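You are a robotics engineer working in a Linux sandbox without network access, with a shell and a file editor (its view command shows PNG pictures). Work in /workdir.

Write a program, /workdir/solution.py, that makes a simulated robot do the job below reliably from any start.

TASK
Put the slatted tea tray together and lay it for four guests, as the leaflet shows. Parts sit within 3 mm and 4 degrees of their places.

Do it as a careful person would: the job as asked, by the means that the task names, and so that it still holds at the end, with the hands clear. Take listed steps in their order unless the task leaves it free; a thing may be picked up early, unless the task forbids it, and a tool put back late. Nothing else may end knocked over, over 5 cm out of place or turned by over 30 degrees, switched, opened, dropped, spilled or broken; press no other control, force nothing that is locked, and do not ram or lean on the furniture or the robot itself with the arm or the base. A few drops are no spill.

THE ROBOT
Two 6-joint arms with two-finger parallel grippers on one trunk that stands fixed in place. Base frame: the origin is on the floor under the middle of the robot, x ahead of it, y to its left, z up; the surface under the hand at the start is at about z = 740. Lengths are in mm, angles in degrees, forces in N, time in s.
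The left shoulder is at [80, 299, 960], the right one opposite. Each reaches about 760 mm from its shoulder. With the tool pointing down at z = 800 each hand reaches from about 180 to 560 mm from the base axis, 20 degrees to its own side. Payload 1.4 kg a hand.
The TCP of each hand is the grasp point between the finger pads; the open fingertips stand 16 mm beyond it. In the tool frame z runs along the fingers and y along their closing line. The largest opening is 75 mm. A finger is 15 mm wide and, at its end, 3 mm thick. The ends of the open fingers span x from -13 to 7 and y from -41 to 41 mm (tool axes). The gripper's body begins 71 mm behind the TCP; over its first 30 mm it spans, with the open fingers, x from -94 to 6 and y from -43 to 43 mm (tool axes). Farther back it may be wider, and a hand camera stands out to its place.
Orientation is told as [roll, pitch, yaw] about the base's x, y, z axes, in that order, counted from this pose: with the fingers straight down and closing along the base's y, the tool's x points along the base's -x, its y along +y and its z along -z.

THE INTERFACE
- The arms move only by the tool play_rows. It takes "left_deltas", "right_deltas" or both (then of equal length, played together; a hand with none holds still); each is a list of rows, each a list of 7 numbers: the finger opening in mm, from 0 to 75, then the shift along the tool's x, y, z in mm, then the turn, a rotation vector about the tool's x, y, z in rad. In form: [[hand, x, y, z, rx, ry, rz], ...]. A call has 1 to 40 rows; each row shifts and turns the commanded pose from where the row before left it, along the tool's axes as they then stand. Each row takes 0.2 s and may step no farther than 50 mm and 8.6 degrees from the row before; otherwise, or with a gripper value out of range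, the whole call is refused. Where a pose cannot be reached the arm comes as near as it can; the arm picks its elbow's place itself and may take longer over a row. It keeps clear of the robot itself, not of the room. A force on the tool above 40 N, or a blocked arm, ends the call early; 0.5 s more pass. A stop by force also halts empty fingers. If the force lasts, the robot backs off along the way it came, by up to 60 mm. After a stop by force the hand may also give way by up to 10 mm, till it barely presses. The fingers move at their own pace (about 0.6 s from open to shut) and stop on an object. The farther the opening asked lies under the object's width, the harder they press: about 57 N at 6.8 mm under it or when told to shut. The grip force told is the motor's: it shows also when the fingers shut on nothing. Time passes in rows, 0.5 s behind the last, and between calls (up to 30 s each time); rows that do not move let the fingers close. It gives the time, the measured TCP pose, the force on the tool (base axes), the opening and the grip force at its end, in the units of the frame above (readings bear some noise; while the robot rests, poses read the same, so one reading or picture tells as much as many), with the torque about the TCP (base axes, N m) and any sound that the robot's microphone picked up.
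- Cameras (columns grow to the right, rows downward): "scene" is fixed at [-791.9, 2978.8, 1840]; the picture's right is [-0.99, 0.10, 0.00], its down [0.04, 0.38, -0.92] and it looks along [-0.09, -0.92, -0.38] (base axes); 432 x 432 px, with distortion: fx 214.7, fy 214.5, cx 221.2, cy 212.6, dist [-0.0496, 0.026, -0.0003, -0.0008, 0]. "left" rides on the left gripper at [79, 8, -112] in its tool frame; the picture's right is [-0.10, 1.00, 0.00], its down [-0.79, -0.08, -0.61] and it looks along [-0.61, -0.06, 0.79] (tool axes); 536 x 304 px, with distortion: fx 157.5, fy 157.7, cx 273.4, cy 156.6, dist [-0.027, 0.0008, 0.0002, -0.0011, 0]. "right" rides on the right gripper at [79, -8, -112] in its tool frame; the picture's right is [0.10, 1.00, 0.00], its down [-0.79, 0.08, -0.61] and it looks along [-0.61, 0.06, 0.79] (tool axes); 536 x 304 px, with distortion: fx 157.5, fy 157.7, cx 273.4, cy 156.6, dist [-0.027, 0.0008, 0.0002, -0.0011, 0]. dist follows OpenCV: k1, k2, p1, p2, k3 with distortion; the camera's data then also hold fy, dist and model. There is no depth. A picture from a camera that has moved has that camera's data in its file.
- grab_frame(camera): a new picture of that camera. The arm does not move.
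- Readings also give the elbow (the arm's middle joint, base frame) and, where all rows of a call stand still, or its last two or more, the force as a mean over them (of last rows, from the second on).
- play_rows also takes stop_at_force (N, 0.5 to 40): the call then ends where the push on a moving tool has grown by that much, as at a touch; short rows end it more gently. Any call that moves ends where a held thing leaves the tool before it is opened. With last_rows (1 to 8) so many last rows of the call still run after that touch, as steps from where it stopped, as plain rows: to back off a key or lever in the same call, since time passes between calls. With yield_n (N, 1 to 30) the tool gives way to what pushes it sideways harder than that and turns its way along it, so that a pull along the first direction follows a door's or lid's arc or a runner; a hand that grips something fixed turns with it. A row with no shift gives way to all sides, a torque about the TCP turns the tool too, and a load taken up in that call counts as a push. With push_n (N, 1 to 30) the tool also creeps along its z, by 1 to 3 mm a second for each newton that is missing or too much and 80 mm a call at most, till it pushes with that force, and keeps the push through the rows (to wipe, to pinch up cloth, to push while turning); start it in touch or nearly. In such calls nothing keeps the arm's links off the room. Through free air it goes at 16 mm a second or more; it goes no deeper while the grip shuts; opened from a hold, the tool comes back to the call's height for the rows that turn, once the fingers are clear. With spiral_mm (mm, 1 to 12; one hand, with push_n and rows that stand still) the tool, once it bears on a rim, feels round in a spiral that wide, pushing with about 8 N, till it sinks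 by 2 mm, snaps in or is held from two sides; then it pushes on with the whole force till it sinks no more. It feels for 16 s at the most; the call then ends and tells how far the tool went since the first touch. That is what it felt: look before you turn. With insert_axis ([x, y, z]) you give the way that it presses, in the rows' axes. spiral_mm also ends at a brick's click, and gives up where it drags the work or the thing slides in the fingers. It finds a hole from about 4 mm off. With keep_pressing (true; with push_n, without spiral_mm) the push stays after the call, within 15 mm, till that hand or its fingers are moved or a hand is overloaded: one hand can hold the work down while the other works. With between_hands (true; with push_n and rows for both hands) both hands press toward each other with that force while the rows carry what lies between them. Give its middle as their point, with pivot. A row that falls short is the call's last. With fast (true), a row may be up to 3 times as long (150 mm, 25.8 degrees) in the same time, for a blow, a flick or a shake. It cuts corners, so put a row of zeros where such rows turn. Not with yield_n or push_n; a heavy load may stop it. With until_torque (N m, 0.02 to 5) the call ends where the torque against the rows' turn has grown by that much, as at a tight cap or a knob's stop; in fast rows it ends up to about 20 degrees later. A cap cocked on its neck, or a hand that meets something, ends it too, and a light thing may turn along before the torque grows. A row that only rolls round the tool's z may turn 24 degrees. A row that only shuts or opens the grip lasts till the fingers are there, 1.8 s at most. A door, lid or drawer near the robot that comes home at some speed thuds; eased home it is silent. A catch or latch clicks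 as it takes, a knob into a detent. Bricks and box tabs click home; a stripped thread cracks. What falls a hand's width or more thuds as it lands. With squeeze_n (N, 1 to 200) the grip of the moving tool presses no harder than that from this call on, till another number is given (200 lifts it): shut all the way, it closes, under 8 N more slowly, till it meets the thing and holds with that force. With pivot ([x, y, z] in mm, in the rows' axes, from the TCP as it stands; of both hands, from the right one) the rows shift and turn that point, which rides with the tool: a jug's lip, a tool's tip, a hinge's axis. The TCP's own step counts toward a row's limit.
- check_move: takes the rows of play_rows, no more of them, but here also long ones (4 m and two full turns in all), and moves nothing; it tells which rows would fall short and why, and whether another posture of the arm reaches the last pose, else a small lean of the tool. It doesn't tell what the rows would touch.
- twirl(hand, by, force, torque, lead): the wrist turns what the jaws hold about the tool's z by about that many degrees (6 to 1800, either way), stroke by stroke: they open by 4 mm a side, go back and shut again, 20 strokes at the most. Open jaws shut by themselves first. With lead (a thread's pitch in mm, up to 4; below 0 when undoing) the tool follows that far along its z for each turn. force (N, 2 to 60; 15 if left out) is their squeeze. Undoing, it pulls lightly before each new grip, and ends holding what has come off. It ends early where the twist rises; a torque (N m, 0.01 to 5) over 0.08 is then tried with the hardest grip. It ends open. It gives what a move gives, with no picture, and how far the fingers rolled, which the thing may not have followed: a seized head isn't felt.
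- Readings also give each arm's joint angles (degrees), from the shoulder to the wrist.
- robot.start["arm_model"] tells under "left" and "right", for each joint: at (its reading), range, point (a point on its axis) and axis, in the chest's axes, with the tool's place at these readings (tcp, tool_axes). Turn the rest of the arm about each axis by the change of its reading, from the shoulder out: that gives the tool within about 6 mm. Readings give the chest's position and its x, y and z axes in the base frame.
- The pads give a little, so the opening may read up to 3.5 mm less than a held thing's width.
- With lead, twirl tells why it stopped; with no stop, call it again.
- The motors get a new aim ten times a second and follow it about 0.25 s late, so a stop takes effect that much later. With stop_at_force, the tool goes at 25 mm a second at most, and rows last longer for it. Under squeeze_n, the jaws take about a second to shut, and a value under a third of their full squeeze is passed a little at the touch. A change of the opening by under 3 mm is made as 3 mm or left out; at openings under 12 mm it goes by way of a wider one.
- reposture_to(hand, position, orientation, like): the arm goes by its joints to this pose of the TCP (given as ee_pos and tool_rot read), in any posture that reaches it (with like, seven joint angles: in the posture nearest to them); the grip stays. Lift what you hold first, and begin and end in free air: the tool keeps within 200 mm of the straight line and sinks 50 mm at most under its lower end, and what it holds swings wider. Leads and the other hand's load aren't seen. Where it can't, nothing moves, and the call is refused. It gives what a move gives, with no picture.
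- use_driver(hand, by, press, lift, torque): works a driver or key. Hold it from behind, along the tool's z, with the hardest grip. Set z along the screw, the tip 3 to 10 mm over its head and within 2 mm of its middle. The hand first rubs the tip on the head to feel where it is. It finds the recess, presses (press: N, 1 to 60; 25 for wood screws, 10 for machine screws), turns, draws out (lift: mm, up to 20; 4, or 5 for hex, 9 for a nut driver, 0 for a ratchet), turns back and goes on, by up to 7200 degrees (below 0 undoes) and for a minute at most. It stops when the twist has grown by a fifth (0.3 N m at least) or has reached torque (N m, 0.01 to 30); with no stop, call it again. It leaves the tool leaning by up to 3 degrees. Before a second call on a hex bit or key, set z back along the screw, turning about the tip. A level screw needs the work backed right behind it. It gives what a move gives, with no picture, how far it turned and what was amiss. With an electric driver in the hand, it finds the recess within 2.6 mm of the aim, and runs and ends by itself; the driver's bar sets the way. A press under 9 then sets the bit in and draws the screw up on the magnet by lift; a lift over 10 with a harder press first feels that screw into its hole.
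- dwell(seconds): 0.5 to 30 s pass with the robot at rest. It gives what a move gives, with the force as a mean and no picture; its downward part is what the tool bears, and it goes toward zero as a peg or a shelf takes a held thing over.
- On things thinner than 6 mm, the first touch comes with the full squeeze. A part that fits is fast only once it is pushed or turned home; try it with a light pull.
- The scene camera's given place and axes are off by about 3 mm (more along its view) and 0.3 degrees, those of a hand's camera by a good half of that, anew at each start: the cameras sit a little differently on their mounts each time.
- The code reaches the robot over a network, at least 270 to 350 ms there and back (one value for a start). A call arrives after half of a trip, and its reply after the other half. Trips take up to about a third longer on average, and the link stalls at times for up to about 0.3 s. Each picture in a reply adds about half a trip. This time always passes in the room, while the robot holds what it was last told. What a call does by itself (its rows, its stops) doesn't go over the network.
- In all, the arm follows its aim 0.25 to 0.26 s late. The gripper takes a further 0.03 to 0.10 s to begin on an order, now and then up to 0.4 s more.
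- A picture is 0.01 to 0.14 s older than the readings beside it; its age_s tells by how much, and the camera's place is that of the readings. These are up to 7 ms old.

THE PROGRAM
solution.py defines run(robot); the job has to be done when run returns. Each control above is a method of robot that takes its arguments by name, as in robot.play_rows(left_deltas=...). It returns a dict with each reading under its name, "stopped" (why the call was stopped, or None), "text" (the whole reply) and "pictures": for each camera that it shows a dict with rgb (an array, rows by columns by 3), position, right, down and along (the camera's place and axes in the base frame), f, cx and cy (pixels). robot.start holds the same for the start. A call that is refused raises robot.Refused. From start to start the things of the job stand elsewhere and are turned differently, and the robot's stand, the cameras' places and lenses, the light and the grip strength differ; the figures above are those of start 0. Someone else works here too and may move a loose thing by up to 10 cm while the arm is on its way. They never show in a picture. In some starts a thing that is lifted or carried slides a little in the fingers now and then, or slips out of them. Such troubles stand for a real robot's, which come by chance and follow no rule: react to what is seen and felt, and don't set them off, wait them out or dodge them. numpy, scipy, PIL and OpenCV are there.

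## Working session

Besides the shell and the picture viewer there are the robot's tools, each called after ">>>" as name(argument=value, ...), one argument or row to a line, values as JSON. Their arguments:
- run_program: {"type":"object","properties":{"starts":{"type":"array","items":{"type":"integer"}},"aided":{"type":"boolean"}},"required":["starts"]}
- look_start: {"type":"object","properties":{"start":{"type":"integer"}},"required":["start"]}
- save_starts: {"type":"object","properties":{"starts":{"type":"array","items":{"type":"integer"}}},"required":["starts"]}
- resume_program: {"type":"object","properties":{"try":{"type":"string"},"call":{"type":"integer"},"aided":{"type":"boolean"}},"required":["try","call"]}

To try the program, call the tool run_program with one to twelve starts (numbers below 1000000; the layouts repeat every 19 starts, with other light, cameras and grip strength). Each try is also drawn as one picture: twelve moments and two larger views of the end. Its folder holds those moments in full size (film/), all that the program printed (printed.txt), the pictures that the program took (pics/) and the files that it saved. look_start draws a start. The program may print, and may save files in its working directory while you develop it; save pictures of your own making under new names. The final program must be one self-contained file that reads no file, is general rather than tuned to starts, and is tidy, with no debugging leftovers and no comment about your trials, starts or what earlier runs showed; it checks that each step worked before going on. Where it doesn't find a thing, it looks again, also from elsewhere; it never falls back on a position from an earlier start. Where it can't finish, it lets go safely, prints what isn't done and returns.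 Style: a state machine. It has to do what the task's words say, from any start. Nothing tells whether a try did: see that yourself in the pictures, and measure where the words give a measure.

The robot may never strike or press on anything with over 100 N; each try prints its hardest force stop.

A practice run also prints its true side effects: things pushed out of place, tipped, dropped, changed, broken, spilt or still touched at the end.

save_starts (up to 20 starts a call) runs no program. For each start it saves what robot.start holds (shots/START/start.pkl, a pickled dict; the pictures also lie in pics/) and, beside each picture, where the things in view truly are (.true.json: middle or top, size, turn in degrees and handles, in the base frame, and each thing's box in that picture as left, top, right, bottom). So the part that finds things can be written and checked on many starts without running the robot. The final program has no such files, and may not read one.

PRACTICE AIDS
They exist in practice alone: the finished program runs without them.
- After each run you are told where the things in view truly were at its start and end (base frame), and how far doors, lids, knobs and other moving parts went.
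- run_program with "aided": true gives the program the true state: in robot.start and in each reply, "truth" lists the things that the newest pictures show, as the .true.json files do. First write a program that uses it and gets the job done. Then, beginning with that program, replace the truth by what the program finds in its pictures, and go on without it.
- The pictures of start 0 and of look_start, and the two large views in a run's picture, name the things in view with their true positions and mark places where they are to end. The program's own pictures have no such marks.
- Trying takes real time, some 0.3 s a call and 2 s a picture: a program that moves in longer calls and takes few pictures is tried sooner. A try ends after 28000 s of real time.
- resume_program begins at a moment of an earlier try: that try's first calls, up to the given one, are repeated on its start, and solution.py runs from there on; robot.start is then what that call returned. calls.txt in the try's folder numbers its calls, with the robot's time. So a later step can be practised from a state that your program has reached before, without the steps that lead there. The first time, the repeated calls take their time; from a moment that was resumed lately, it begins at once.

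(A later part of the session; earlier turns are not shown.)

```bash
cd /workdir && cat src/b_shapes.py
```

```text
# ------------------------------------------------------------------------------------------------------------ shapes
# An edge is a row of: point, tangent, outward direction, and colour weights under which inside is brighter than outside.

POINT, TANGENT, OUTWARD, CONTRAST = slice(0, 3), slice(3, 6), slice(6, 9), slice(9, 12)
YELLOW, SHADED_YELLOW, DARK_RED, STEEL = (0.4, 0.7, -0.7), (-0.3, 1.3, -1.15), (-0.3, -0.9, 0.7), (-0.6, 0.0, 0.9)
CLAY, PALE, GREEN, BRIGHT, DARK = (1.1, -1.5, 0.1), (0.0, 0.3, 0.5), (-1.0, 0.7, 0.3), (0.25, 0.25, 0.25), (-0.3, -0.3, -0.3)
COLOUR = {YELLOW: "yellow", DARK_RED: "red", STEEL: "grey", CLAY: "red", GREEN: "green", DARK: "grey"}


def edges(points, tangents, outward, contrast):
    return np.hstack(np.broadcast_arrays(points, tangents, np.array(outward, float), np.array(contrast, float)))


def line(a, b, outward, contrast, step=5.0):
    return edges(*resample([a, b], step), outward, contrast)


def rectangle(x, y, z, contrast, corner=2.0, step=5.0):
    return np.vstack([line((corner - x, s * y, z), (x - corner, s * y, z), (0, s, 0), contrast, step) for s in (-1, 1)]
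                     + [line((s * x, corner - y, z), (s * x, y - corner, z), (s, 0, 0), contrast, step) for s in (-1, 1)])


def facing(E, eye):
    """Which edges have a wall under them that the eye does more than graze."""
    return (unit(eye - E[:, POINT]) * E[:, OUTWARD]).sum(1) > 0.16


def head_on(E, eye):
    """Which edges on a wall round the z axis the eye sees from the front and from close by."""
    return ((unit(eye - E[:, POINT]) * unit(E[:, POINT] * (1, 1, 0))).sum(1) > 0.6) & (length(eye) < 220)


def loop(radius, z, n=40):
    """Points and tangents round the z axis; the radius is a number or a function of the angle."""
    def at(angle):
        r = radius(wrap(angle)) if callable(radius) else radius
        return np.c_[r * np.cos(np.radians(angle)), r * np.sin(np.radians(angle)), np.full(n, z)]
    angle = np.arange(n) * 360.0 / n
    return at(angle), unit(at(angle + 1) - at(angle - 1))


def tube(curve, thickness, eye, side, contrast):
    """One side of the outline of a round bar that follows a curve; on a loop, side 1 is the outer one."""
    points, tangents = curve
    outward = side * unit(np.cross(tangents, eye - points))
    return edges(points + outward * np.reshape(thickness, (-1, 1)), tangents, outward, contrast)


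def outer_edge(ring, thickness, eye, contrast):
    """The outer side of a level loop, seen from above or from below."""
    return tube(ring, thickness, eye, 1 if eye[2] > ring[0][0, 2] else -1, contrast)


def box_distance(P, middle, half):
    d = np.abs(P - middle) - half
    return length(np.maximum(d, 0)) + np.minimum(d.max(-1), 0)


class Lathe:
    """A solid of revolution, given as (radius, height) from the bottom up."""

    def __init__(self, *profile):
        self.r, self.z = np.array(profile, float).T
        self.samples, along = resample(profile, 1.0)
        self.normals = np.c_[along[:, 1], -along[:, 0]]
        self.foot = loop(np.interp(2, self.z, self.r), 2, 28)

    def distance(self, P):
        slope = np.interp(P[..., 2], self.samples[:, 1], np.maximum(self.normals[:, 0], 0.6))
        side = (length(P[..., :2]) - np.interp(P[..., 2], self.z, self.r)) * slope
        ends = np.maximum(P[..., 2] - self.z[-1], self.z[0] - P[..., 2])
        return np.hypot(np.maximum(side, 0), np.maximum(ends, 0)) + np.minimum(np.maximum(side, ends), 0)

    def outline(self, eye, contrast, step=3.5):
        (r, z), (nr, nz) = self.samples.T, self.normals.T
        cosine = (nr * r + nz * (z - eye[2])) / (nr * length(eye[:2]) + 1e-9)
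        seen = (np.abs(cosine) < 0.985) & (z > 3)
        rows = [outer_edge(self.foot, 0, eye, contrast) if eye[2] < 0.45 * length(eye) else np.zeros((0, 12))]
        for side in (-1, 1) if seen.sum() > 2 else ():
            angle = np.arctan2(eye[1], eye[0]) + side * np.arccos(cosine[seen])
            ring = np.c_[np.cos(angle), np.sin(angle)]
            points, normals = np.c_[ring * r[seen, None], z[seen]], np.c_[ring * nr[seen, None], nz[seen]]
            run = np.r_[0, np.cumsum(length(np.diff(points, axis=0)))]
            keep = np.unique(run // step, return_index=True)[1]
            rows.append(edges(points, unit(np.cross(normals, eye - points)), normals, contrast)[keep])
        return np.vstack(rows)


class Shape:
    """A kind of part, standing on z = 0. Its period is the turn after which it looks the same (0: any turn), its waist
    the height of the middle of what one sees of it, its skin a grid of points on its upper side and its surface a cloud
    all round it. Its rests are the leans at which it lies still. In its place it may cover the rim of another kind."""
    count, period, covers, rests, most_lean = 1, 0, (), (0,), 180

    def __init__(self):
        x, y = (np.linspace(-h, h, int(h / 0.75) + 1) for h in self.half)
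        skin = np.stack(np.meshgrid(x, y, self.height + 1.0), -1).reshape(-1, 3)
        falling = np.arange(len(skin))
        while len(falling):
            gap = self.distance(skin[falling])
            falling = falling[(gap > 0.3) & (skin[falling, 2] > 0)]
            skin[falling, 2] -= np.maximum(0.25, 0.8 * self.distance(skin[falling]))
        self.skin = skin[skin[:, 2] > 0]
        self.middle = np.array([0, 0, self.height / 2])
        self.wobble = 57 / np.array([max(self.half[1], self.height / 2), max(self.half[0], self.height / 2), max(self.half)])
        rng = np.random.default_rng(0)
        cloud = self.middle + rng.uniform(-1, 1, (50000, 3)) * (*self.half, self.height / 2)
        self.surface = cloud[np.abs(self.distance(cloud) + 0.5) < 0.7][:4000]
        self.extremes = np.unique(self.surface[(self.surface @ rng.normal(size=(3, 150))).argmax(0)], axis=0)

    def backs(self, E, eye, T=np.eye(4)):
        """Which edges the eye sees in front of this shape; T leads from their axes to the shape's."""
        points = apply(T, E[:, POINT] + E[:, OUTWARD])[:, None]
        return self.distance(points + unit(points - eye) * np.arange(5.0, 60, 5)[:, None]).min(1, initial=1.0) < 0

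    def rim(self, curve, thickness, eye):
        E = outer_edge(curve, thickness, eye, self.contrast)
        own = self.backs(E, eye)
        E[own, POINT] -= 0.35 * E[own, OUTWARD]
        E[own, CONTRAST] = BRIGHT
        return E[~own | self.opens_to(eye)]

    def opens_to(self, eye):
        return eye[2] - self.height > 0.15 * length(eye)

    def flanks(self, E, eye):
        return E[~self.backs(E, eye)]


class Frame(Shape):
    name, half, height, waist, period, contrast = "frame", (136, 88), 48, 24, 180, DARK_RED
    inner, ledge, ledge_top, floor = (120.3, 80.4), 69.5, 36.0, 7.8

    def __init__(self):
        super().__init__()
        ledges = [line((x - 14, s * self.ledge, self.ledge_top), (x + 14, s * self.ledge, self.ledge_top), (0, s, 0), BRIGHT, 9)
                  for x in range(-100, 101, 40) for s in (-1, 1)]
        inner = np.vstack([rectangle(*self.inner, self.height - 0.4, BRIGHT, 4, 7), *ledges])
        inner[:, OUTWARD] *= -1
        self.brinks = np.vstack([inner, rectangle(135.8, 88.2, self.height - 0.4, BRIGHT, 4, 9)])

    def distance(self, P):
        block = box_distance(P, (0, 0, self.height / 2), (*self.half, self.height / 2))
        well = box_distance(P, (0, 0, self.floor + 500), (self.inner[0], self.ledge, 500))
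        pockets = box_distance(P, (0, 0, self.ledge_top + 500), (*self.inner, 500))
        return np.maximum(block, -np.minimum(well, pockets))

    def outline(self, eye, up):
        """The border against the table, and the edges at which a light top meets a dark wall."""
        top, foot = (rectangle(135.6, 88.1, z, self.contrast, 4, 7) for z in (self.height - 0.4, 0.4))
        return np.vstack([top[~facing(top, eye)], foot[facing(top, eye)], self.brinks[facing(self.brinks, eye)]])


class Pan(Shape):
    name, half, height, waist, period, contrast = "drip pan", (117, 67), 25, 20, 180, STEEL
    wall, fin, most_lean = 22.5, (29.0, 3.0), 35

    def distance(self, P):
        walls = box_distance(P[..., :2], 0, self.half) + 0.3 * (self.wall - P[..., 2])
        shell = np.maximum(np.maximum(walls, np.abs(P[..., 2] - self.wall / 2) - self.wall / 2), np.minimum(-walls, P[..., 2]) - 2)
        return np.minimum(shell, box_distance(P, (0, 0, self.height / 2), (*self.fin, self.height / 2)))

    def outline(self, eye, up):
        return rectangle(*self.half, self.wall, self.contrast, 14, 6)


class Slat(Shape):
    name, half, height, waist, period, contrast, count, covers = "slat", (15, 79), 12, 11, 180, YELLOW, 6, Frame
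    rests, most_lean = (0, 90), 110

    def distance(self, P):
        return box_distance(P, (0, 0, self.height / 2), (*self.half, self.height / 2))

    def outline(self, eye, up):
        """The border round the faces that are turned up, since only these stand out from the table."""
        half, normals = np.array([14.85, 78.9, 6]), np.vstack([np.eye(3), -np.eye(3)])
        lit = (normals @ up > 0.13) & (normals @ (eye - self.middle) > np.tile(half, 2)) | (normals @ up == np.abs(up).max())
        sides = [(self.middle + (a + b) * half, np.cross(a, b) * (half - 2), b) for a, b in product(normals[lit], normals[~lit])]
        E = np.vstack([line(at - along, at + along, outward, self.contrast, 5.5) for at, along, outward in sides if along.any()])
        E[facing(E, eye) & (E[:, OUTWARD][:, 1] != 0) & (length(eye) < 220), CONTRAST] = BRIGHT
        shaded = E[(E[:, POINT][:, 1] * np.sign(eye[1]) < -78) & (length(eye) < 220)]
        shaded[:, CONTRAST] = SHADED_YELLOW
        return np.vstack([E, shaded])


class Teapot(Shape):
    name, half, height, waist, period, contrast = "teapot", (59, 29), 57, 27, 360, CLAY
    body = Lathe((17, 0), (24, 6), (27.7, 13), (28.8, 20), (28, 30), (23.7, 43), (19.8, 53), (19.5, 57))
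    spout = resample([(25.8, 0, 22), (36, 0, 25), (43.1, 0, 33.9), (47.3, 0, 45.4), (54.2, 0, 54.6)], 3.5)
    handle = resample([(-22.7, 0, 42.8), (-34, 0, 47.5), (-46, 0, 45.7), (-52, 0, 35), (-48.5, 0, 25), (-40.2, 0, 17.6),
                       (-27.5, 0, 15)], 3.5)
    bars = ((spout, np.linspace(6.5, 3.2, len(spout[0]))), (handle, np.full(len(handle[0]), 3.2)))
    mouth, rests = loop(17.9, 56.4, 28), (0, 72, 94, 110, 180)

    def distance(self, P):
        d = self.body.distance(P)
        for (points, _), thickness in self.bars:
            d = np.minimum(d, (length(P[..., None, :] - points[::2]) - thickness[::2]).min(-1))
        return d

    def outline(self, eye, up):
        bars = [tube(curve, thickness, eye, side, CLAY) for curve, thickness in self.bars for side in (-1, 1)]
        border = self.flanks(np.vstack([self.body.outline(eye, CLAY), outer_edge(self.mouth, 1.3, eye, CLAY), *bars]), eye)
        return np.vstack([border, tube(self.mouth, 1.3, eye, -1, (0.7, 0, 0))]) if self.opens_to(eye) else border


class Pitcher(Shape):
    name, half, height, waist, period, contrast = "pitcher", (32, 28), 66, 36, 360, GREEN
    body = Lathe((19, 0), (22.4, 6), (26.6, 14), (28.1, 22), (26.9, 34), (25.5, 48), (24.6, 57), (25.5, 66))
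    mouth, rests = loop(lambda angle: 24.3 + 6.1 * np.exp(-(angle / 17) ** 2), 66.3, 56), (0, 94, 180)

    def distance(self, P):
        return np.minimum(self.body.distance(P), length(P - (27, 0, 62)) - 4)

    def outline(self, eye, up):
        inner = tube(self.mouth, 1.5, eye, -1, BRIGHT)
        return np.vstack([self.flanks(self.body.outline(eye, GREEN), eye), self.rim(self.mouth, 1.2, eye),
                          inner[(inner[:, POINT][:, :2] @ unit(eye[:2]) > -5) & self.opens_to(eye)]])


class Sieve(Shape):
    name, half, height, waist, contrast, covers, plug = "sieve", (29, 29), 26, 25, STEEL, Pitcher, 14
    body = Lathe((16, 0), (19, 13.5), (27.5, 14.5), (29, 26))
    mouth, rests = loop(28.6, 26.3, 44), (0, 50, 180)

    def distance(self, P):
        return self.body.distance(P)

    def outline(self, eye, up):
        mouth = outer_edge(self.mouth, 0.7, eye, STEEL)
        return mouth if eye[2] > 0 else self.flanks(np.vstack([mouth, self.body.outline(eye, STEEL)]), eye)


class Lid(Shape):
    name, half, height, waist, contrast, covers, plug = "lid", (21, 21), 29, 11, CLAY, Teapot, 8
    body = Lathe((15.5, 0), (15.5, 8), (21, 8.2), (21, 10.5), (5, 17), (4.5, 18), (6, 21), (6, 26), (4, 29))
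    brim, dome, rests = loop(19.9, 8.8, 36), loop(12, 14, 12)[0], (0, 130)

    def distance(self, P):
        return self.body.distance(P)

    def outline(self, eye, up):
        if not self.opens_to(eye):
            return self.flanks(np.vstack([outer_edge(self.brim, 1.2, eye, CLAY), self.body.outline(eye, CLAY)]), eye)
        ray = unit(eye - (0, 0, 23))
        across = unit(np.cross(UP, ray))
        angle = np.radians(np.linspace(-60, 60, 7))[:, None]
        outward = np.cos(angle) * np.cross(across, ray) + np.sin(angle) * across
        return np.vstack([tube(self.brim, 1.2, eye, 1, CLAY), edges((0, 0, 23) + 7 * outward, np.cross(ray, outward), outward, DARK)])


class Cup(Shape):
    name, half, height, waist, contrast, count = "cup", (24, 24), 32, 23, STEEL, 4
    body = Lathe((12.5, 0), (12.5, 3), (16.9, 6), (21, 12), (21.4, 20), (22.7, 27), (24.2, 32))
    mouth, rests = loop(23.1, 32.2, 36), (0, 55, 80, 180)
    band = np.vstack([edges(*loop(22.1, 23.8, 36), UP, BRIGHT), edges(*loop(22.9, 27.8, 36), -UP, BRIGHT)])

    def distance(self, P):
        return self.body.distance(P)

    def outline(self, eye, up):
        """Where the dark band round the wall shows well, it stands in for the faint edge of the rim just over it."""
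        rim = self.rim(self.mouth, 1.2, eye)
        faint = head_on(rim, eye) & (rim[:, CONTRAST] == BRIGHT).all(1)
        return np.vstack([self.flanks(self.body.outline(eye, STEEL), eye), rim[~faint], self.band[head_on(self.band, eye)]])


SHAPES = FRAME, PAN, SLAT, TEAPOT, PITCHER, SIEVE, LID, CUP = (
    Frame(), Pan(), Slat(), Teapot(), Pitcher(), Sieve(), Lid(), Cup())


class Gripper:
    """A gripper in its tool frame; the right one mirrors the left. A section is (z, least x, most x, least y, most y)."""
    contrast = DARK

    def __init__(self, sign):
        self.sign = sign

    def solids(self, opening):
        """Both fingers, the near rack, the body, the far rack, the wrist and the camera, as corners of runs of sections."""
        h = opening / 2
        finger = np.array([(16, -5, 6.5, h, h + 3), (-10, -23, 6.5, h, h + 7.7), (-40, -45, 6.5, h, h + 20.5),
                           (-48, -94, 6.5, h, h + 25), (-70, -94, 6.5, h, h + 25)])
        solids = [finger, finger * (1, 1, 1, -1, -1), [(-62, -12, 5, h - 35, h), (-75, -12, 5, h - 35, h)],
                  [(-71, -94, 4, -37, 43), (-92, -94, 4, -37, 43), (-135, -76, -12, -32, 32)],
                  [(-62, -94, -76, -h, 35 - h), (-75, -94, -76, -h, 35 - h)],
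                  [(-135, -80, -8, -36, 36), (-215, -105, 5, -50, 50)],
                  [(-100, 64, 86, -8, 24), (-118, 64, 96, -8, 24), (-145, -10, 80, -16, 24)]]
        return [np.array([[(x0, y0, z), (x1, y0, z), (x1, y1, z), (x0, y1, z)] for z, x0, x1, y0, y1 in solid])
                * (1, self.sign, 1) for solid in solids]

    def cloud(self, opening):
        """Points all over the surface, denser towards the fingertips."""
        points = []
        for solid in self.solids(opening):
            for a, b in zip(solid, solid[1:]):
                step = 5 if a[0, 2] > 0 else 12 if a[0, 2] > -50 else 22
                for share in np.linspace(0, 1, int(abs(a[0, 2] - b[0, 2]) / step) + 2):
                    ring = a + (b - a) * share
                    points += [np.linspace(p, q, int(length(p - q) / step) + 1, endpoint=False)
                               for p, q in zip(ring, np.roll(ring, -1, 0))]
        return np.unique(np.vstack(points).round(1), axis=0)

    def outline(self, eye, up):
        """What the hand's own camera sees of the wide open gripper."""
        E = np.vstack([line(a, b, outward, DARK, 3.0) for a, b, outward in GRIPPER_EDGES])
        E[:, 1:9:3] *= self.sign
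        return E

    def distance(self, P):
        return np.full(P.shape[:-1], np.inf)


GRIPPER_EDGES = (
    ((6.2, -40.8, 14.8), (6.2, -44.7, -7.2), (0, -1, 0)), ((6.2, -46.0, -12.2), (6.2, -62.1, -50.7), (0, -1, 0)),
    ((6.2, 40.9, 14.8), (6.2, 44.8, -7.2), (0, 1, 0)), ((6.2, 46.1, -12.2), (6.2, 60.2, -46.2), (0, 1, 0)),
    ((6.2, -39.4, 16.3), (6.2, -37.8, 16.3), (0, 0, 1)), ((6.2, 39.8, 16.3), (6.2, 38.2, 16.3), (0, 0, 1)),
    ((-6.8, -36.5, 10.3), (-42.8, -37.1, -39.2), (0, 1, 0)), ((-8.8, 36.9, 6.8), (-32.8, 37.5, -29.2), (0, -1, 0)),
    ((2.2, -63.6, -60.7), (-28.8, -63.4, -60.7), (0, -1, 0)), ((2.2, 62.2, -69.2), (-22.8, 62.1, -69.2), (0, 1, 0)),
    ((6.2, 61.4, -51.2), (6.2, 61.4, -66.2), (0, 1, 0)), ((5.2, 2.3, -65.2), (5.2, 2.6, -71.2), (0, -1, 0)),
    ((5.2, 6.2, -62.2), (5.2, 24.2, -62.1), (0, 0, 1)), ((3.2, -17.8, -71.9), (3.2, 0.2, -71.9), (0, 0, 1)))


def hidden(shape, points, eye, margin):
    """Which points the shape hides from the eye, or nearly so; all are in the shape's own axes."""
    way = eye - points
    way[np.abs(way) < 1e-6] = 1e-6
    low, high = np.r_[-np.array(shape.half), 0] - 2, np.r_[shape.half, shape.height] + 2
    a, b = (low - points) / way, (high - points) / way
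    first = np.maximum(np.minimum(a, b).max(1), 3 / length(way))
    last = np.minimum(np.maximum(a, b).min(1), 1)
    hit = np.flatnonzero(first < last)
    share = first[hit, None] + (last - first)[hit, None] * np.linspace(0, 1, 16) ** 1.5
    allowed = np.minimum(margin, 0.15 * share * length(way)[hit, None] - 1.2)
    result = np.zeros(len(points), bool)
    result[hit] = (shape.distance(points[hit, None] + way[hit, None] * share[..., None]) < allowed).any(1)
    return result
```

```bash
cd /workdir && grep -n "reach\|set_down\|recover\|give_up\|feel_in" runs/046_start288/trace.txt | cut -c1-170 | sed -n 1,140p
```

```text
15:    47s reach drip pan left fam 0 at [634.7 182.8 740. ] lean 0 tilt 30 to ('drip pan', array([462.2,  12.4]))
24:    74s set_down 
43:   129s reach slat 1 left fam 0 at [ 223.5 -202.1  740. ] lean 0 tilt 10 to ('slat 1', array([534.9,  80.8]))
57:   184s set_down 
69:   232s reach slat 2 right fam 0 at [ 328.5 -183.1  740. ] lean 0 tilt 0 to ('table', array([ 305., -165.]))
83:   278s reach slat 2 left fam 0 at [ 305.  -164.8  740. ] lean 0 tilt 20 to ('slat 2', array([507.8,  53.8]))
92:   304s set_down 
102:   336s reach slat 3 right fam 0 at [ 340.3 -247.1  740.1] lean 0 tilt 0 to ('table', array([ 275., -165.]))
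117:   382s reach slat 3 left fam 0 at [ 275.5 -164.8  740. ] lean 0 tilt 10 to ('slat 3', array([479.3,  26.1]))
129:   419s set_down 
138:   449s reach slat 4 right fam 0 at [ 408.8 -283.7  740.2] lean 1 tilt 1 to ('slat 4', array([450.4,  -1.2]))
146:   469s set_down 
157:   501s reach slat 5 right fam 0 at [ 447.4 -419.4  740.1] lean 0 tilt 10 to ('slat 5', array([421.1, -29. ]))
166:   526s set_down 
178:   561s reach slat 6 right fam 0 at [ 196.8 -125.1  740.2] lean 0 tilt 20 to ('slat 6', array([392.1, -57.2]))
188:   588s set_down 
196:   610s feel_in 
202:   629s reach pitcher right fam 0 at [ 393.9 -474.   739.5] lean 0 tilt 0 to ('pitcher', array([445. , -54.5]))
210:   652s set_down 
229:   713s reach teapot left fam 2 at [794.5 292.  739.6] lean 1 tilt 57 to ('table', array([545., 195.]))
249:   768s reach teapot left fam 0 at [550.5 192.1 740. ] lean 0 tilt 30 to ('teapot', array([535.2,  24.4]))
260:   801s set_down 
275:   849s reach pitcher right fam 0 at [448.5 -58.8 788.1] lean 0 tilt 10 to ('pitcher', array([445.9, -55.7]))
283:   868s set_down 
289:   883s reach sieve right fam 0 at [ 237.  -384.1  740.3] lean 0 tilt 0 to ('sieve', array([445.4, -56.1]))
300:   916s set_down 
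305:   929s feel_in 
320:   981s reach pitcher right fam 0 at [449.1 -58.8 840.1] lean 0 tilt 10 to ('table', array([ 395., -195.]))
334:  1013s reach pitcher right fam 0 at [446.7 -57.7 788.2] lean 0 tilt 10 to ('pitcher', array([445.8, -55.5]))
343:  1034s set_down 
356:  1069s reach sieve right fam 0 at [ 394.4 -194.9  740.1] lean 0 tilt 0 to ('sieve', array([444.7, -56.4]))
365:  1098s set_down 
370:  1112s feel_in 
375:  1128s feel_in 
385:  1163s feel_in 
392:  1187s feel_in 
397:  1202s feel_in 
404:  1231s reach teapot left fam 0 at [532.5  27.9 787. ] lean 2 tilt 32 to ('teapot', array([537.8,  23. ]))
415:  1262s set_down 
442:  1352s reach sieve right fam 0 at [459.3 -64.8 851.8] lean 22 tilt 22 to ('sieve', array([447.5, -53.7]))
451:  1374s set_down 
459:  1400s reach sieve right fam 0 at [453.9 -56.3 840.5] lean 0 tilt 0 to ('sieve', array([451.7, -55.4]))
470:  1427s set_down 
481:  1458s reach pitcher right fam 0 at [453.4 -56.3 840.2] lean 1 tilt 1 to ('table', array([ 395., -195.]))
498:  1508s reach pitcher right fam 0 at [460.6 -63.6 788.2] lean 1 tilt 10 to ('pitcher', array([454.9, -61.5]))
509:  1535s set_down 
516:  1558s reach teapot left fam 0 at [537.   31.2 785.4] lean 4 tilt 27 to ('teapot', array([533.5,  29.5]))
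525:  1580s set_down 
544:  1642s reach pitcher right fam 0 at [444.9 -55.7 788.5] lean 0 tilt 10 to ('pitcher', array([446.7, -53. ]))
552:  1661s set_down 
563:  1693s reach sieve right fam 0 at [ 395.6 -193.6  740.1] lean 0 tilt 0 to ('sieve', array([446.3, -53.8]))
571:  1718s set_down 
597:  1822s reach lid left fam 0 at [690.6 349.6 740. ] lean 0 tilt 38 to ('table', array([635., 315.]))
619:  1881s reach lid left fam 0 at [633.1 314.4 740. ] lean 0 tilt 30 to ('lid', array([538.9,  24.5]))
629:  1905s set_down 
642:  1946s reach pitcher right fam 0 at [448.  -56.5 840.2] lean 0 tilt 10 to ('table', array([ 395., -195.]))
660:  1994s reach sieve right fam 0 at [ 393.2 -193.7  740. ] lean 0 tilt 0 to ('sieve', array([447.8, -55.2]))
668:  2014s set_down 
695:  2095s reach cup 1 right fam 0 at [ 518.8 -200.9  739.7] lean 0 tilt 0 to ('table', array([ 305., -105.]))
713:  2152s reach cup 1 left fam 0 at [ 304.4 -105.1  740.1] lean 0 tilt 0 to ('cup 1', array([499.7, 111.5]))
722:  2178s set_down 
741:  2234s reach cup 2 right fam 0 at [ 581.4 -160.2  739.7] lean 1 tilt 21 to ('cup 2', array([455.1,  68. ]))
754:  2273s set_down 
765:  2318s reach sieve right fam 0 at [449.6 -55.4 840.1] lean 0 tilt 10 to ('sieve', array([448. , -54.5]))
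775:  2343s set_down 
813:  2444s reach sieve right fam 0 at [ 484.5 -163.6  740. ] lean 0 tilt 0 to ('sieve', array([447.7, -54.3]))
821:  2469s set_down 
835:  2513s feel_in 
841:  2537s feel_in 
849:  2569s feel_in 
865:  2606s reach pitcher right fam 0 at [452.8 -55.6 788.2] lean 0 tilt 10 to ('pitcher', array([453.6, -59.7]))
874:  2628s set_down 
886:  2665s reach pitcher right fam 0 at [446.3 -59.1 788.3] lean 0 tilt 10 to ('pitcher', array([446.9, -56.2]))
895:  2685s set_down 
906:  2722s reach teapot left fam 0 at [535.8  30.3 835.3] lean 1 tilt 29 to ('table', array([575., 165.]))
920:  2761s reach pitcher right fam 0 at [445.1 -56.9 787.8] lean 0 tilt 10 to ('pitcher', array([447.2, -54.7]))
930:  2787s set_down 
949:  2843s give_up 
```

```bash
cd /workdir && sed -n 202,345p runs/046_start288/trace.txt | cut -c1-200 | sed -E 's/ +/ /g; s/ inhand.*//; s/ grasp \[[^]]*\]//'
```

```text
 629s reach pitcher right fam 0 at [ 393.9 -474. 739.5] lean 0 tilt 0 to ('pitcher', array([445. , -54.5]))
 390 r see 10F P0.94 M[ 393.9 -474.2 772.5] L0 T[413.0, -466.0, 773.0] -47.0 0
 635s grasp 
 392 r see 10F P0.91 M[ 393.8 -474.2 772.5] L0 T[413.0, -466.0, 773.0] -47.0 0
 394 r see 10F P0.94 M[ 393.7 -474.3 772.5] L0 T[413.0, -466.0, 773.0] -47.0 0
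 646s carry width 56.7
 397 r see 10F P0.87
 399 r see 11F P0.70 est [-1.1 6.6 23.4] yaw -0.4 lean 0.9 TRUE [-2.2 1.1 24. ] yaw -2.0 tilt 1
 652s set_down 
 401 r see 11F P0.76 est [2. 4.9 7.1] yaw -0.1 lean 0.6 TRUE [ 1.3 -1.1 8. ] yaw -1.0 tilt 1
 404 r see 11F P0.76 est [ 1.9 -0.2 9.1] yaw 0.2 lean 0.5 TRUE [ 1.3 -6.7 10. ] yaw -1.0 tilt 1
 407 r see 11F P0.78 est [-1.1 -1.2 7.6] yaw -0.3 lean 0.2 TRUE [-1.5 -8.1 9. ] yaw -2.0 tilt 2
 410 r see 11F P0.75 est [ 2.7 -0.5 9.9] yaw -0.1 lean 0.6 TRUE [ 2. -7.4 11. ] yaw -1.0 tilt 2
 413 r see 11F P0.75 est [-3.2 0.6 5.2] yaw -0.0 lean 0.6 TRUE [-3.6 -6. 7. ] yaw -1.0 tilt 2
 416 r see 11F P0.74 est [1.2 1.2 9.8] yaw 0.1 lean 0.4 TRUE [ 0.6 -6. 11. ] yaw -1.0 tilt 2
 418 r see 11F P0.83 est [-1.3 0.3 -1.2] yaw -0.1 lean 0.8 TRUE [-0.8 -6. 0. ] yaw -1.0 tilt 1
 420 r see 11F P0.75 est [-3.1 0.1 8.3] yaw -0.3 lean 1.5 TRUE [-2.2 -6. 9. ] yaw -1.0 tilt 1
 422 r see 11F P0.74 est [ 1.5 -0.4 9. ] yaw 0.1 lean 0.2 TRUE [ 0.6 -7.4 10. ] yaw -1.0 tilt 2
 425 r see 11F P0.70 est [-0.9 -0.1 10.5] yaw -0.3 lean 0.2 TRUE [-1.5 -6.7 12. ] yaw -1.0 tilt 2
 428 r see 11F P0.74 est [ 0. -0.6 6.5] yaw 0.2 lean 0.1 TRUE [-0.8 -7.4 8. ] yaw -1.0 tilt 2
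 430 r see 11F P0.79 est [ 1.2 -0.8 -1.3] yaw 0.1 lean 1.0 TRUE [ 0.6 -7.4 0. ] yaw -1.0 tilt 1
 432 r see 11F P0.73 est [ 0.1 -0.2 7.7] yaw -0.0 lean 1.1 TRUE [-0.1 -6.7 9. ] yaw -1.0 tilt 1
 434 r see 11F P0.71 est [ 0.4 -0.4 8.2] yaw -0.0 lean 0.2 TRUE [-0.1 -8.1 9. ] yaw -1.0 tilt 1
 436 r see 11F P0.78 est [-0.9 -0.5 -1.2] yaw -0.1 lean 1.0 TRUE [-0.8 -7.4 0. ] yaw -1.0 tilt 1
 702s check width 64.8
 440 r see 11F P0.72 est [-0.5 -1. -0. ] yaw -0.6 lean 0.0 TRUE [-0.8 -7.4 0. ] yaw -1.0 tilt 0 M[449.6 -61.8 821.3] L0 T[461.0, -52.0, 821.0] 44.0 0
 442 r see 11F P0.76 est [-0.5 -1.1 -0. ] yaw -0.9 lean 0.1 TRUE [-0.8 -7.4 0. ] yaw -1.0 tilt 0 M[449.8 -61.7 821.2] L0 T[461.0, -52.0, 821.0] 44.0 0
 713s reach teapot left fam 2 at [794.5 292. 739.6] lean 1 tilt 57 to ('table', array([545., 195.]))
 445 l see 1 P0.90 M[795.6 291.9 768. ] L1 T[802.0, 307.0, 768.0] 14.0 0
 719s grasp 
 447 l see 2 P0.87 M[795.8 291.8 768. ] L1 T[802.0, 307.0, 768.0] 14.0 0
 450 l see 2 P0.88 M[795.7 291.7 768. ] L1 T[802.0, 307.0, 768.0] 14.0 0
 452 l see 2 P0.99 M[795.8 291.6 768. ] L1 T[802.0, 307.0, 768.0] 14.0 0
 455 l see 2 P0.99 M[795.9 291.6 768. ] L1 T[802.0, 307.0, 768.0] 14.0 0
 458 l see 2 P0.98 M[795.9 291.6 768. ] L1 T[802.0, 307.0, 768.0] 14.0 0
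 461 l see 2 P0.94 M[795.8 291.6 768. ] L1 T[802.0, 307.0, 768.0] 14.0 0
 743s carry width 5.9
 464 l see 2 P0.95
 466 l see 2 P0.90 est [-3.4 -3.3 20.2] yaw 1.1 lean 1.1
 748s set_aside 
 468 l see 3F P0.87 est [-4.6 -5.2 1.3] yaw 0.5 lean 1.2
 471 l see 4F P0.91 est [2.1 1.9 9.7] yaw 0.3 lean 0.2
 474 l see 4F P0.94 est [-1.5 -0.9 5.8] yaw 0.0 lean 0.8
 476 l see 4F P0.95 est [0.5 2.4 0.4] yaw 0.4 lean 0.7
 764s check width 16.7
 480 l see 10F P0.79 est [ 3.6 3.8 -0. ] yaw -0.4 lean 0.0 M[550.1 193.7 768.5] L0 T[556.0, 203.0, 768.0] -60.0 0
 482 l see 9F P0.75 est [ 5.3 3.3 -0. ] yaw 0.1 lean 0.1 M[550.5 192. 768.5] L0 T[556.0, 203.0, 768.0] -60.0 0
 768s reach teapot left fam 0 at [550.5 192.1 740. ] lean 0 tilt 30 to ('teapot', array([535.2, 24.4]))
 484 l see 4F P0.95 M[550.4 192.4 768.4] L0 T[556.0, 203.0, 768.0] -60.0 0
 776s grasp 
 486 l see 4F P0.88 M[550.4 192.4 768.4] L0 T[556.0, 203.0, 768.0] -60.0 0
 489 l see 4F P0.83 M[550.4 192.4 768.4] L0 T[556.0, 203.0, 768.0] -60.0 0
 491 l see 3 P0.78 M[550.3 192.5 768.5] L0 T[556.0, 203.0, 768.0] -60.0 0
 494 l see 3 P0.79 M[550.3 192.6 768.5] L0 T[556.0, 203.0, 768.0] -60.0 0
 497 l see 3 P0.74 M[550.2 192.6 768.6] L0 T[556.0, 203.0, 768.0] -60.0 0
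 796s carry width 57.7
 500 l see 3F P0.70
 502 l see 9F P0.78 est [-0.5 -0.7 20.7] yaw -0.5 lean 1.0 TRUE [ 0.6 0.4 21.5] yaw 0.0 tilt 1
 801s set_down 
 504 l see 9F P0.72 est [ 1.9 -2.5 1.7] yaw 0.1 lean 0.7 TRUE [ 2.7 -1.8 2.5] yaw 0.0 tilt 0
 507 l see 8F P0.80 ['pitcher'] est [ 0.7 1.3 10. ] yaw -0.0 lean 0.3 TRUE [ 2. 1.8 10.5] yaw 0.0 tilt 1
 510 l see 9F P0.72 ['pitcher'] est [ 1.1 -0.8 2.7] yaw -0.1 lean 0.3 TRUE [ 2. -1.1 3.5] yaw 0.0 tilt 0
 513 l see 8F P0.78 ['pitcher'] est [-1.2 3.3 13.8] yaw 0.0 lean 0.7 TRUE [-0.8 3.2 14.5] yaw 0.0 tilt 1
 516 l see 9F P0.73 ['pitcher'] est [ 0.3 -3.5 3.7] yaw 0.2 lean 0.9 TRUE [ 1.3 -3.2 4.5] yaw 0.0 tilt 1
 519 l see 8F P0.74 ['pitcher'] est [-0.3 0.3 5.1] yaw 0.0 lean 0.2 TRUE [0.6 0.4 5.5] yaw 0.0 tilt 1
 521 l see 8F P0.66 ['pitcher'] est [ 0.1 1.2 -0.3] yaw -0.0 lean 0.5 TRUE [1.3 1.1 0.5] yaw 0.0 tilt 1
 523 l see 8F P0.73 ['pitcher'] est [ 1. 1.1 10.4] yaw 0.0 lean 0.3 TRUE [ 1.3 1.1 10.5] yaw 0.0 tilt 0
 525 l see 8F P0.77 ['pitcher'] est [-1.1 1.2 10.6] yaw 0.1 lean 0.1 TRUE [-0.1 1.1 11.5] yaw 0.0 tilt 1
 528 l see 8F P0.75 ['pitcher'] est [ 0. -0. 6.1] yaw 0.0 lean 0.2 TRUE [0.6 0.4 6.5] yaw 0.0 tilt 0
 530 l see 9F P0.70 ['pitcher'] est [ 0.1 -0.3 -0.4] yaw -0.0 lean 0.1 TRUE [ 1.3 -0.4 -0.5] yaw 0.0 tilt 0
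 840s check width 65.7
 534 l see 11F P0.81 est [-0. -1.5 -0. ] yaw -0.1 lean 0.0 TRUE [ 1.3 -0.4 -0.5] yaw 0.0 tilt 0 M[531.4 28.4 816.9] L0 T[540.0, 38.0, 816.0] -135.0 0
 536 l see 11F P0.85 est [ 0. -1.3 -0.1] yaw -0.1 lean 0.1 TRUE [ 1.3 -0.4 -0.5] yaw 0.0 tilt 0 M[531.4 28.4 816.9] L0 T[540.0, 38.0, 816.0] -135.0 0
 849s reach pitcher right fam 0 at [448.5 -58.8 788.1] lean 0 tilt 10 to ('pitcher', array([445.9, -55.7]))
 539 r see 13F P0.89 est [-0.4 -4.9 -0.1] yaw -1.0 lean 0.1 TRUE [-0.8 -7.4 0. ] yaw -1.0 tilt 0 M[449. -59.6 821.1] L0 T[461.0, -52.0, 821.0] 44.0 0
 855s grasp 
 541 r see 13F P0.87 est [-0.3 -5.4 -0.1] yaw -0.9 lean 0.2 TRUE [-0.8 -7.4 0. ] yaw -1.0 tilt 0 M[449.4 -60. 821.1] L0 T[461.0, -52.0, 821.0] 44.0 0
 543 r see 11F P0.86 est [-0.3 -5.9 -0.1] yaw -0.7 lean 0.1 TRUE [-0.8 -7.4 0. ] yaw -1.0 tilt 0 M[449.6 -60.3 821.1] L0 T[461.0, -52.0, 821.0] 44.0 0
 866s carry width 56.4
 546 r see 10F P0.80 est [-3.7 -5.9 28.4] yaw -1.2 lean 1.5 TRUE [-4.3 -6.7 29. ] yaw -1.0 tilt 1
 548 r see 10F P0.84 est [ 0.4 -3.5 26.2] yaw 0.5 lean 0.4 TRUE [-1.5 -3.9 27. ] yaw 0.0 tilt 1
 868s set_down 
 550 r see 10F P0.77 est [-0.5 0.1 6.7] yaw -0.1 lean 0.2 TRUE [-2.9 0.4 8. ] yaw 0.0 tilt 1
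 552 r see 10F P0.78 est [-0.1 0.3 -1.4] yaw -0.1 lean 0.4 TRUE [-2.9 0.4 0. ] yaw 0.0 tilt 1
 879s check width 65.4
 556 r see 13F P0.89 est [-0.8 -0.3 -0. ] yaw 1.0 lean 0.0 TRUE [-2.2 -0.4 0. ] yaw 0.0 tilt 0 M[445.3 -56.5 821.2] L0 T[455.0, -48.0, 821.0] 45.0 0
 558 r see 13F P0.94 est [-1. -0.3 -0. ] yaw 1.3 lean 0.0 TRUE [-2.2 -0.4 0. ] yaw 0.0 tilt 0 M[445.2 -56.6 821.2] L0 T[455.0, -48.0, 821.0] 45.0 0
 883s reach sieve right fam 0 at [ 237. -384.1 740.3] lean 0 tilt 0 to ('sieve', array([445.4, -56.1]))
 560 r see 1 P1.00 M[ 236.7 -384.3 753.3] L0 T[253.0, -379.0, 753.0] 44.0 0
 888s grasp 
 562 r see 1 P1.00 M[ 236.6 -384.3 753.3] L0 T[253.0, -379.0, 753.0] 44.0 0
 565 r see 1 P1.00 M[ 236.6 -384.3 753.3] L0 T[253.0, -379.0, 753.0] 44.0 0
 568 r see 1 P0.98 M[ 236.5 -384.3 753.3] L0 T[253.0, -379.0, 753.0] 44.0 0
 571 r see 1 P0.98 M[ 236.5 -384.4 753.3] L0 T[253.0, -379.0, 753.0] 44.0 0
 573 r see 1 P0.98 M[ 236.5 -384.4 753.3] L0 T[253.0, -379.0, 753.0] 44.0 0
 910s carry width 56.7
 576 r see 1 P0.89
 578 r see 10F P0.63 est [ 0.2 7.2 39. ] yaw 0.0 lean 0.9 TRUE [ 0.7 0.7 39. ] yaw -0.0 tilt 1
 916s set_down 
 580 r see 8F P0.69 est [ 0.1 1.3 17.7] yaw 0.0 lean 0.5 TRUE [ 1.4 -4.2 19. ] yaw -0.0 tilt 1
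 583 r see 8F P0.77 est [-0.4 1. 14.3] yaw -0.0 lean 0.3 TRUE [ 1.4 -4.2 15. ] yaw -0.0 tilt 1
 586 r see 10F P0.66 est [ 0.7 0. 19.8] yaw 0.0 lean 0.4 TRUE [ 2.1 -6.4 21. ] yaw -0.0 tilt 1
 588 r see 10F P0.51 est [ 3.6 -2.8 8.4] yaw -0.0 lean 2.2 TRUE [ 2.1 -6.4 8. ] yaw -0.0 tilt 10
 929s feel_in 
 590 r see 9F P0.69 est [ 3.8 -0.8 12.9] yaw -0.0 lean 1.5 TRUE [ 4.2 -9.9 13. ] yaw -0.0 tilt 9
 592 r see 10F P0.67 est [ 7.3 -8.1 35.4] yaw 0.0 lean 13.7 TRUE [ 5.7 -9.9 37. ] yaw 0.0 tilt 9
 594 r see 9F P0.59 est [ 1.3 -5.3 19.2] yaw 0.0 lean 0.7 TRUE [-0.7 -4.9 21. ] yaw -0.0 tilt 5
 597 r see 9F P0.72 est [-2.5 0.3 18.7] yaw -0.0 lean 1.7 TRUE [-2.8 0. 21. ] yaw 0.0 tilt 5
 600 r see 9F -- est [-0.4 0.3 15.5] yaw 0.0 lean 0.1 TRUE [-0.7 -0.7 18. ] yaw 0.0 tilt 3
 603 r see 9F -- est [ 2.9 0.8 20.8] yaw 0.0 lean 0.3 TRUE [ 2.8 0. 23. ] yaw 0.0 tilt 3
 606 r see 8F -- est [-0.7 -0.4 18.4] yaw 0.0 lean 0.2 TRUE [-1.4 -1.4 21. ] yaw -0.0 tilt 3
 609 r see 8F -- est [-0.7 -1.4 17.4] yaw 0.0 lean 0.1 TRUE [-0.7 -2.1 20. ] yaw -0.0 tilt 3
 611 r see 9F P0.53 est [ 1. -0.5 -1.7] yaw -0.0 lean 0.4 TRUE [ 0. -1.4 1. ] yaw 0.0 tilt 3
 968s check width 66.7
 615 r see 10F P1.00 est [-0. -1.9 -0. ] yaw 0.0 lean 0.0 TRUE [-0. -1.4 0. ] yaw -0.0 tilt 0 M[446.7 -58.1 853.1] L0 T[457.0, -49.0, 853.0] 126.0 0
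 617 r see 9F P0.98 est [-0.2 -2. -0. ] yaw -0.0 lean 0.0 TRUE [-0. -1.4 0. ] yaw -0.0 tilt 0 M[446.8 -58.3 853.2] L0 T[457.0, -49.0, 853.0] 126.0 0
 619 r see 12F P0.98 est [-0.3 -1.8 -0. ] yaw 0.0 lean 0.1 TRUE [-0. -1.4 0. ] yaw -0.0 tilt 0 M[450.5 -59.3 853.1] L0 T[457.0, -49.0, 853.0] 126.0 0
 621 r see 13F P1.00 est [-0.1 -1.5 -0. ] yaw 0.0 lean 0.1 TRUE [-0. -1.4 0. ] yaw -0.0 tilt 0 M[449.2 -58.9 853.1] L0 T[457.0, -49.0, 853.0] 126.0 0
 981s reach pitcher right fam 0 at [449.1 -58.8 840.1] lean 0 tilt 10 to ('table', array([ 395., -195.]))
 623 r see 13F P1.00 M[448.9 -58.8 853.1] L0 T[457.0, -49.0, 853.0] 126.0 0
 985s grasp 
 625 r see 12F P0.98 M[448.7 -58.6 853.2] L0 T[457.0, -49.0, 853.0] 126.0 0
 627 r see 12F P0.89 M[448.6 -58.5 853.3] L0 T[457.0, -49.0, 853.0] 126.0 0
 996s carry width 57.0
 630 r see 11F P0.84
 632 r see 4 P0.97 est [ 1.1 2.1 28.1] yaw -0.0 lean 0.8
 1000s set_aside 
 634 r see 4F P0.97 est [1.1 0.7 9.3] yaw 0.0 lean 0.2
 636 r see 4F P0.97 est [-1. 0. 0.8] yaw -0.0 lean 0.3
 1010s check width 67.0
 640 r see 6F P1.00 est [-0.5 0.1 0. ] yaw 0.0 lean 0.0 M[ 394.5 -194.9 753. ] L0 T[406.0, -189.0, 753.0] 133.0 0
 642 r see 8F P1.00 est [-0.5 0.1 0.1] yaw 0.0 lean 0.0 M[ 394.5 -194.9 753.1] L0 T[406.0, -189.0, 753.0] 133.0 0
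 1013s reach pitcher right fam 0 at [446.7 -57.7 788.2] lean 0 tilt 10 to ('pitcher', array([445.8, -55.5]))
 644 r see 12F P0.86 est [-0.7 -2.2 -0. ] yaw 0.2 lean 0.1 TRUE [-2.2 -1.8 0. ] yaw 0.0 tilt 0 M[446.8 -57.9 821.2] L0 T[456.0, -49.0, 821.0] 45.0 0
 1016s grasp 
 646 r see 12F P0.88 est [-0.7 -2.2 -0. ] yaw 0.3 lean 0.1 TRUE [-2.2 -1.8 0. ] yaw 0.0 tilt 0 M[446.7 -57.8 821.2] L0 T[456.0, -49.0, 821.0] 45.0 0
 649 r see 12F P0.88 est [-0.6 -2.2 -0. ] yaw 0.2 lean 0.1 TRUE [-2.2 -1.8 0. ] yaw 0.0 tilt 0 M[446.7 -57.7 821.2] L0 T[456.0, -49.0, 821.0] 45.0 0
 651 r see 10F P0.85 est [-0.7 -2.2 -0.1] yaw 0.2 lean 0.1 TRUE [-2.2 -1.8 0. ] yaw 0.0 tilt 0 M[446.5 -57.8 821.2] L0 T[456.0, -49.0, 821.0] 45.0 0
 1032s carry width 55.8
 654 r see 8F P0.82 est [-3.6 -0.9 27.6] yaw -0.1 lean 2.0 TRUE [-3.6 -0.4 28. ] yaw 0.0 tilt 1
 656 r see 8F P0.82 est [-1.7 -0.1 20.7] yaw -0.7 lean 0.5 TRUE [-2.9 0.4 22. ] yaw 0.0 tilt 1
 1034s set_down 
 658 r see 8F P0.74 est [-1.3 -0.4 7.4] yaw -0.1 lean 0.2 TRUE [-2.2 -0.4 9. ] yaw 1.0 tilt 1
 661 r see 8F P0.78 est [1.6 0.8 9.5] yaw -0.1 lean 0.2 TRUE [-0.1 0.4 11. ] yaw 1.0 tilt 1
```

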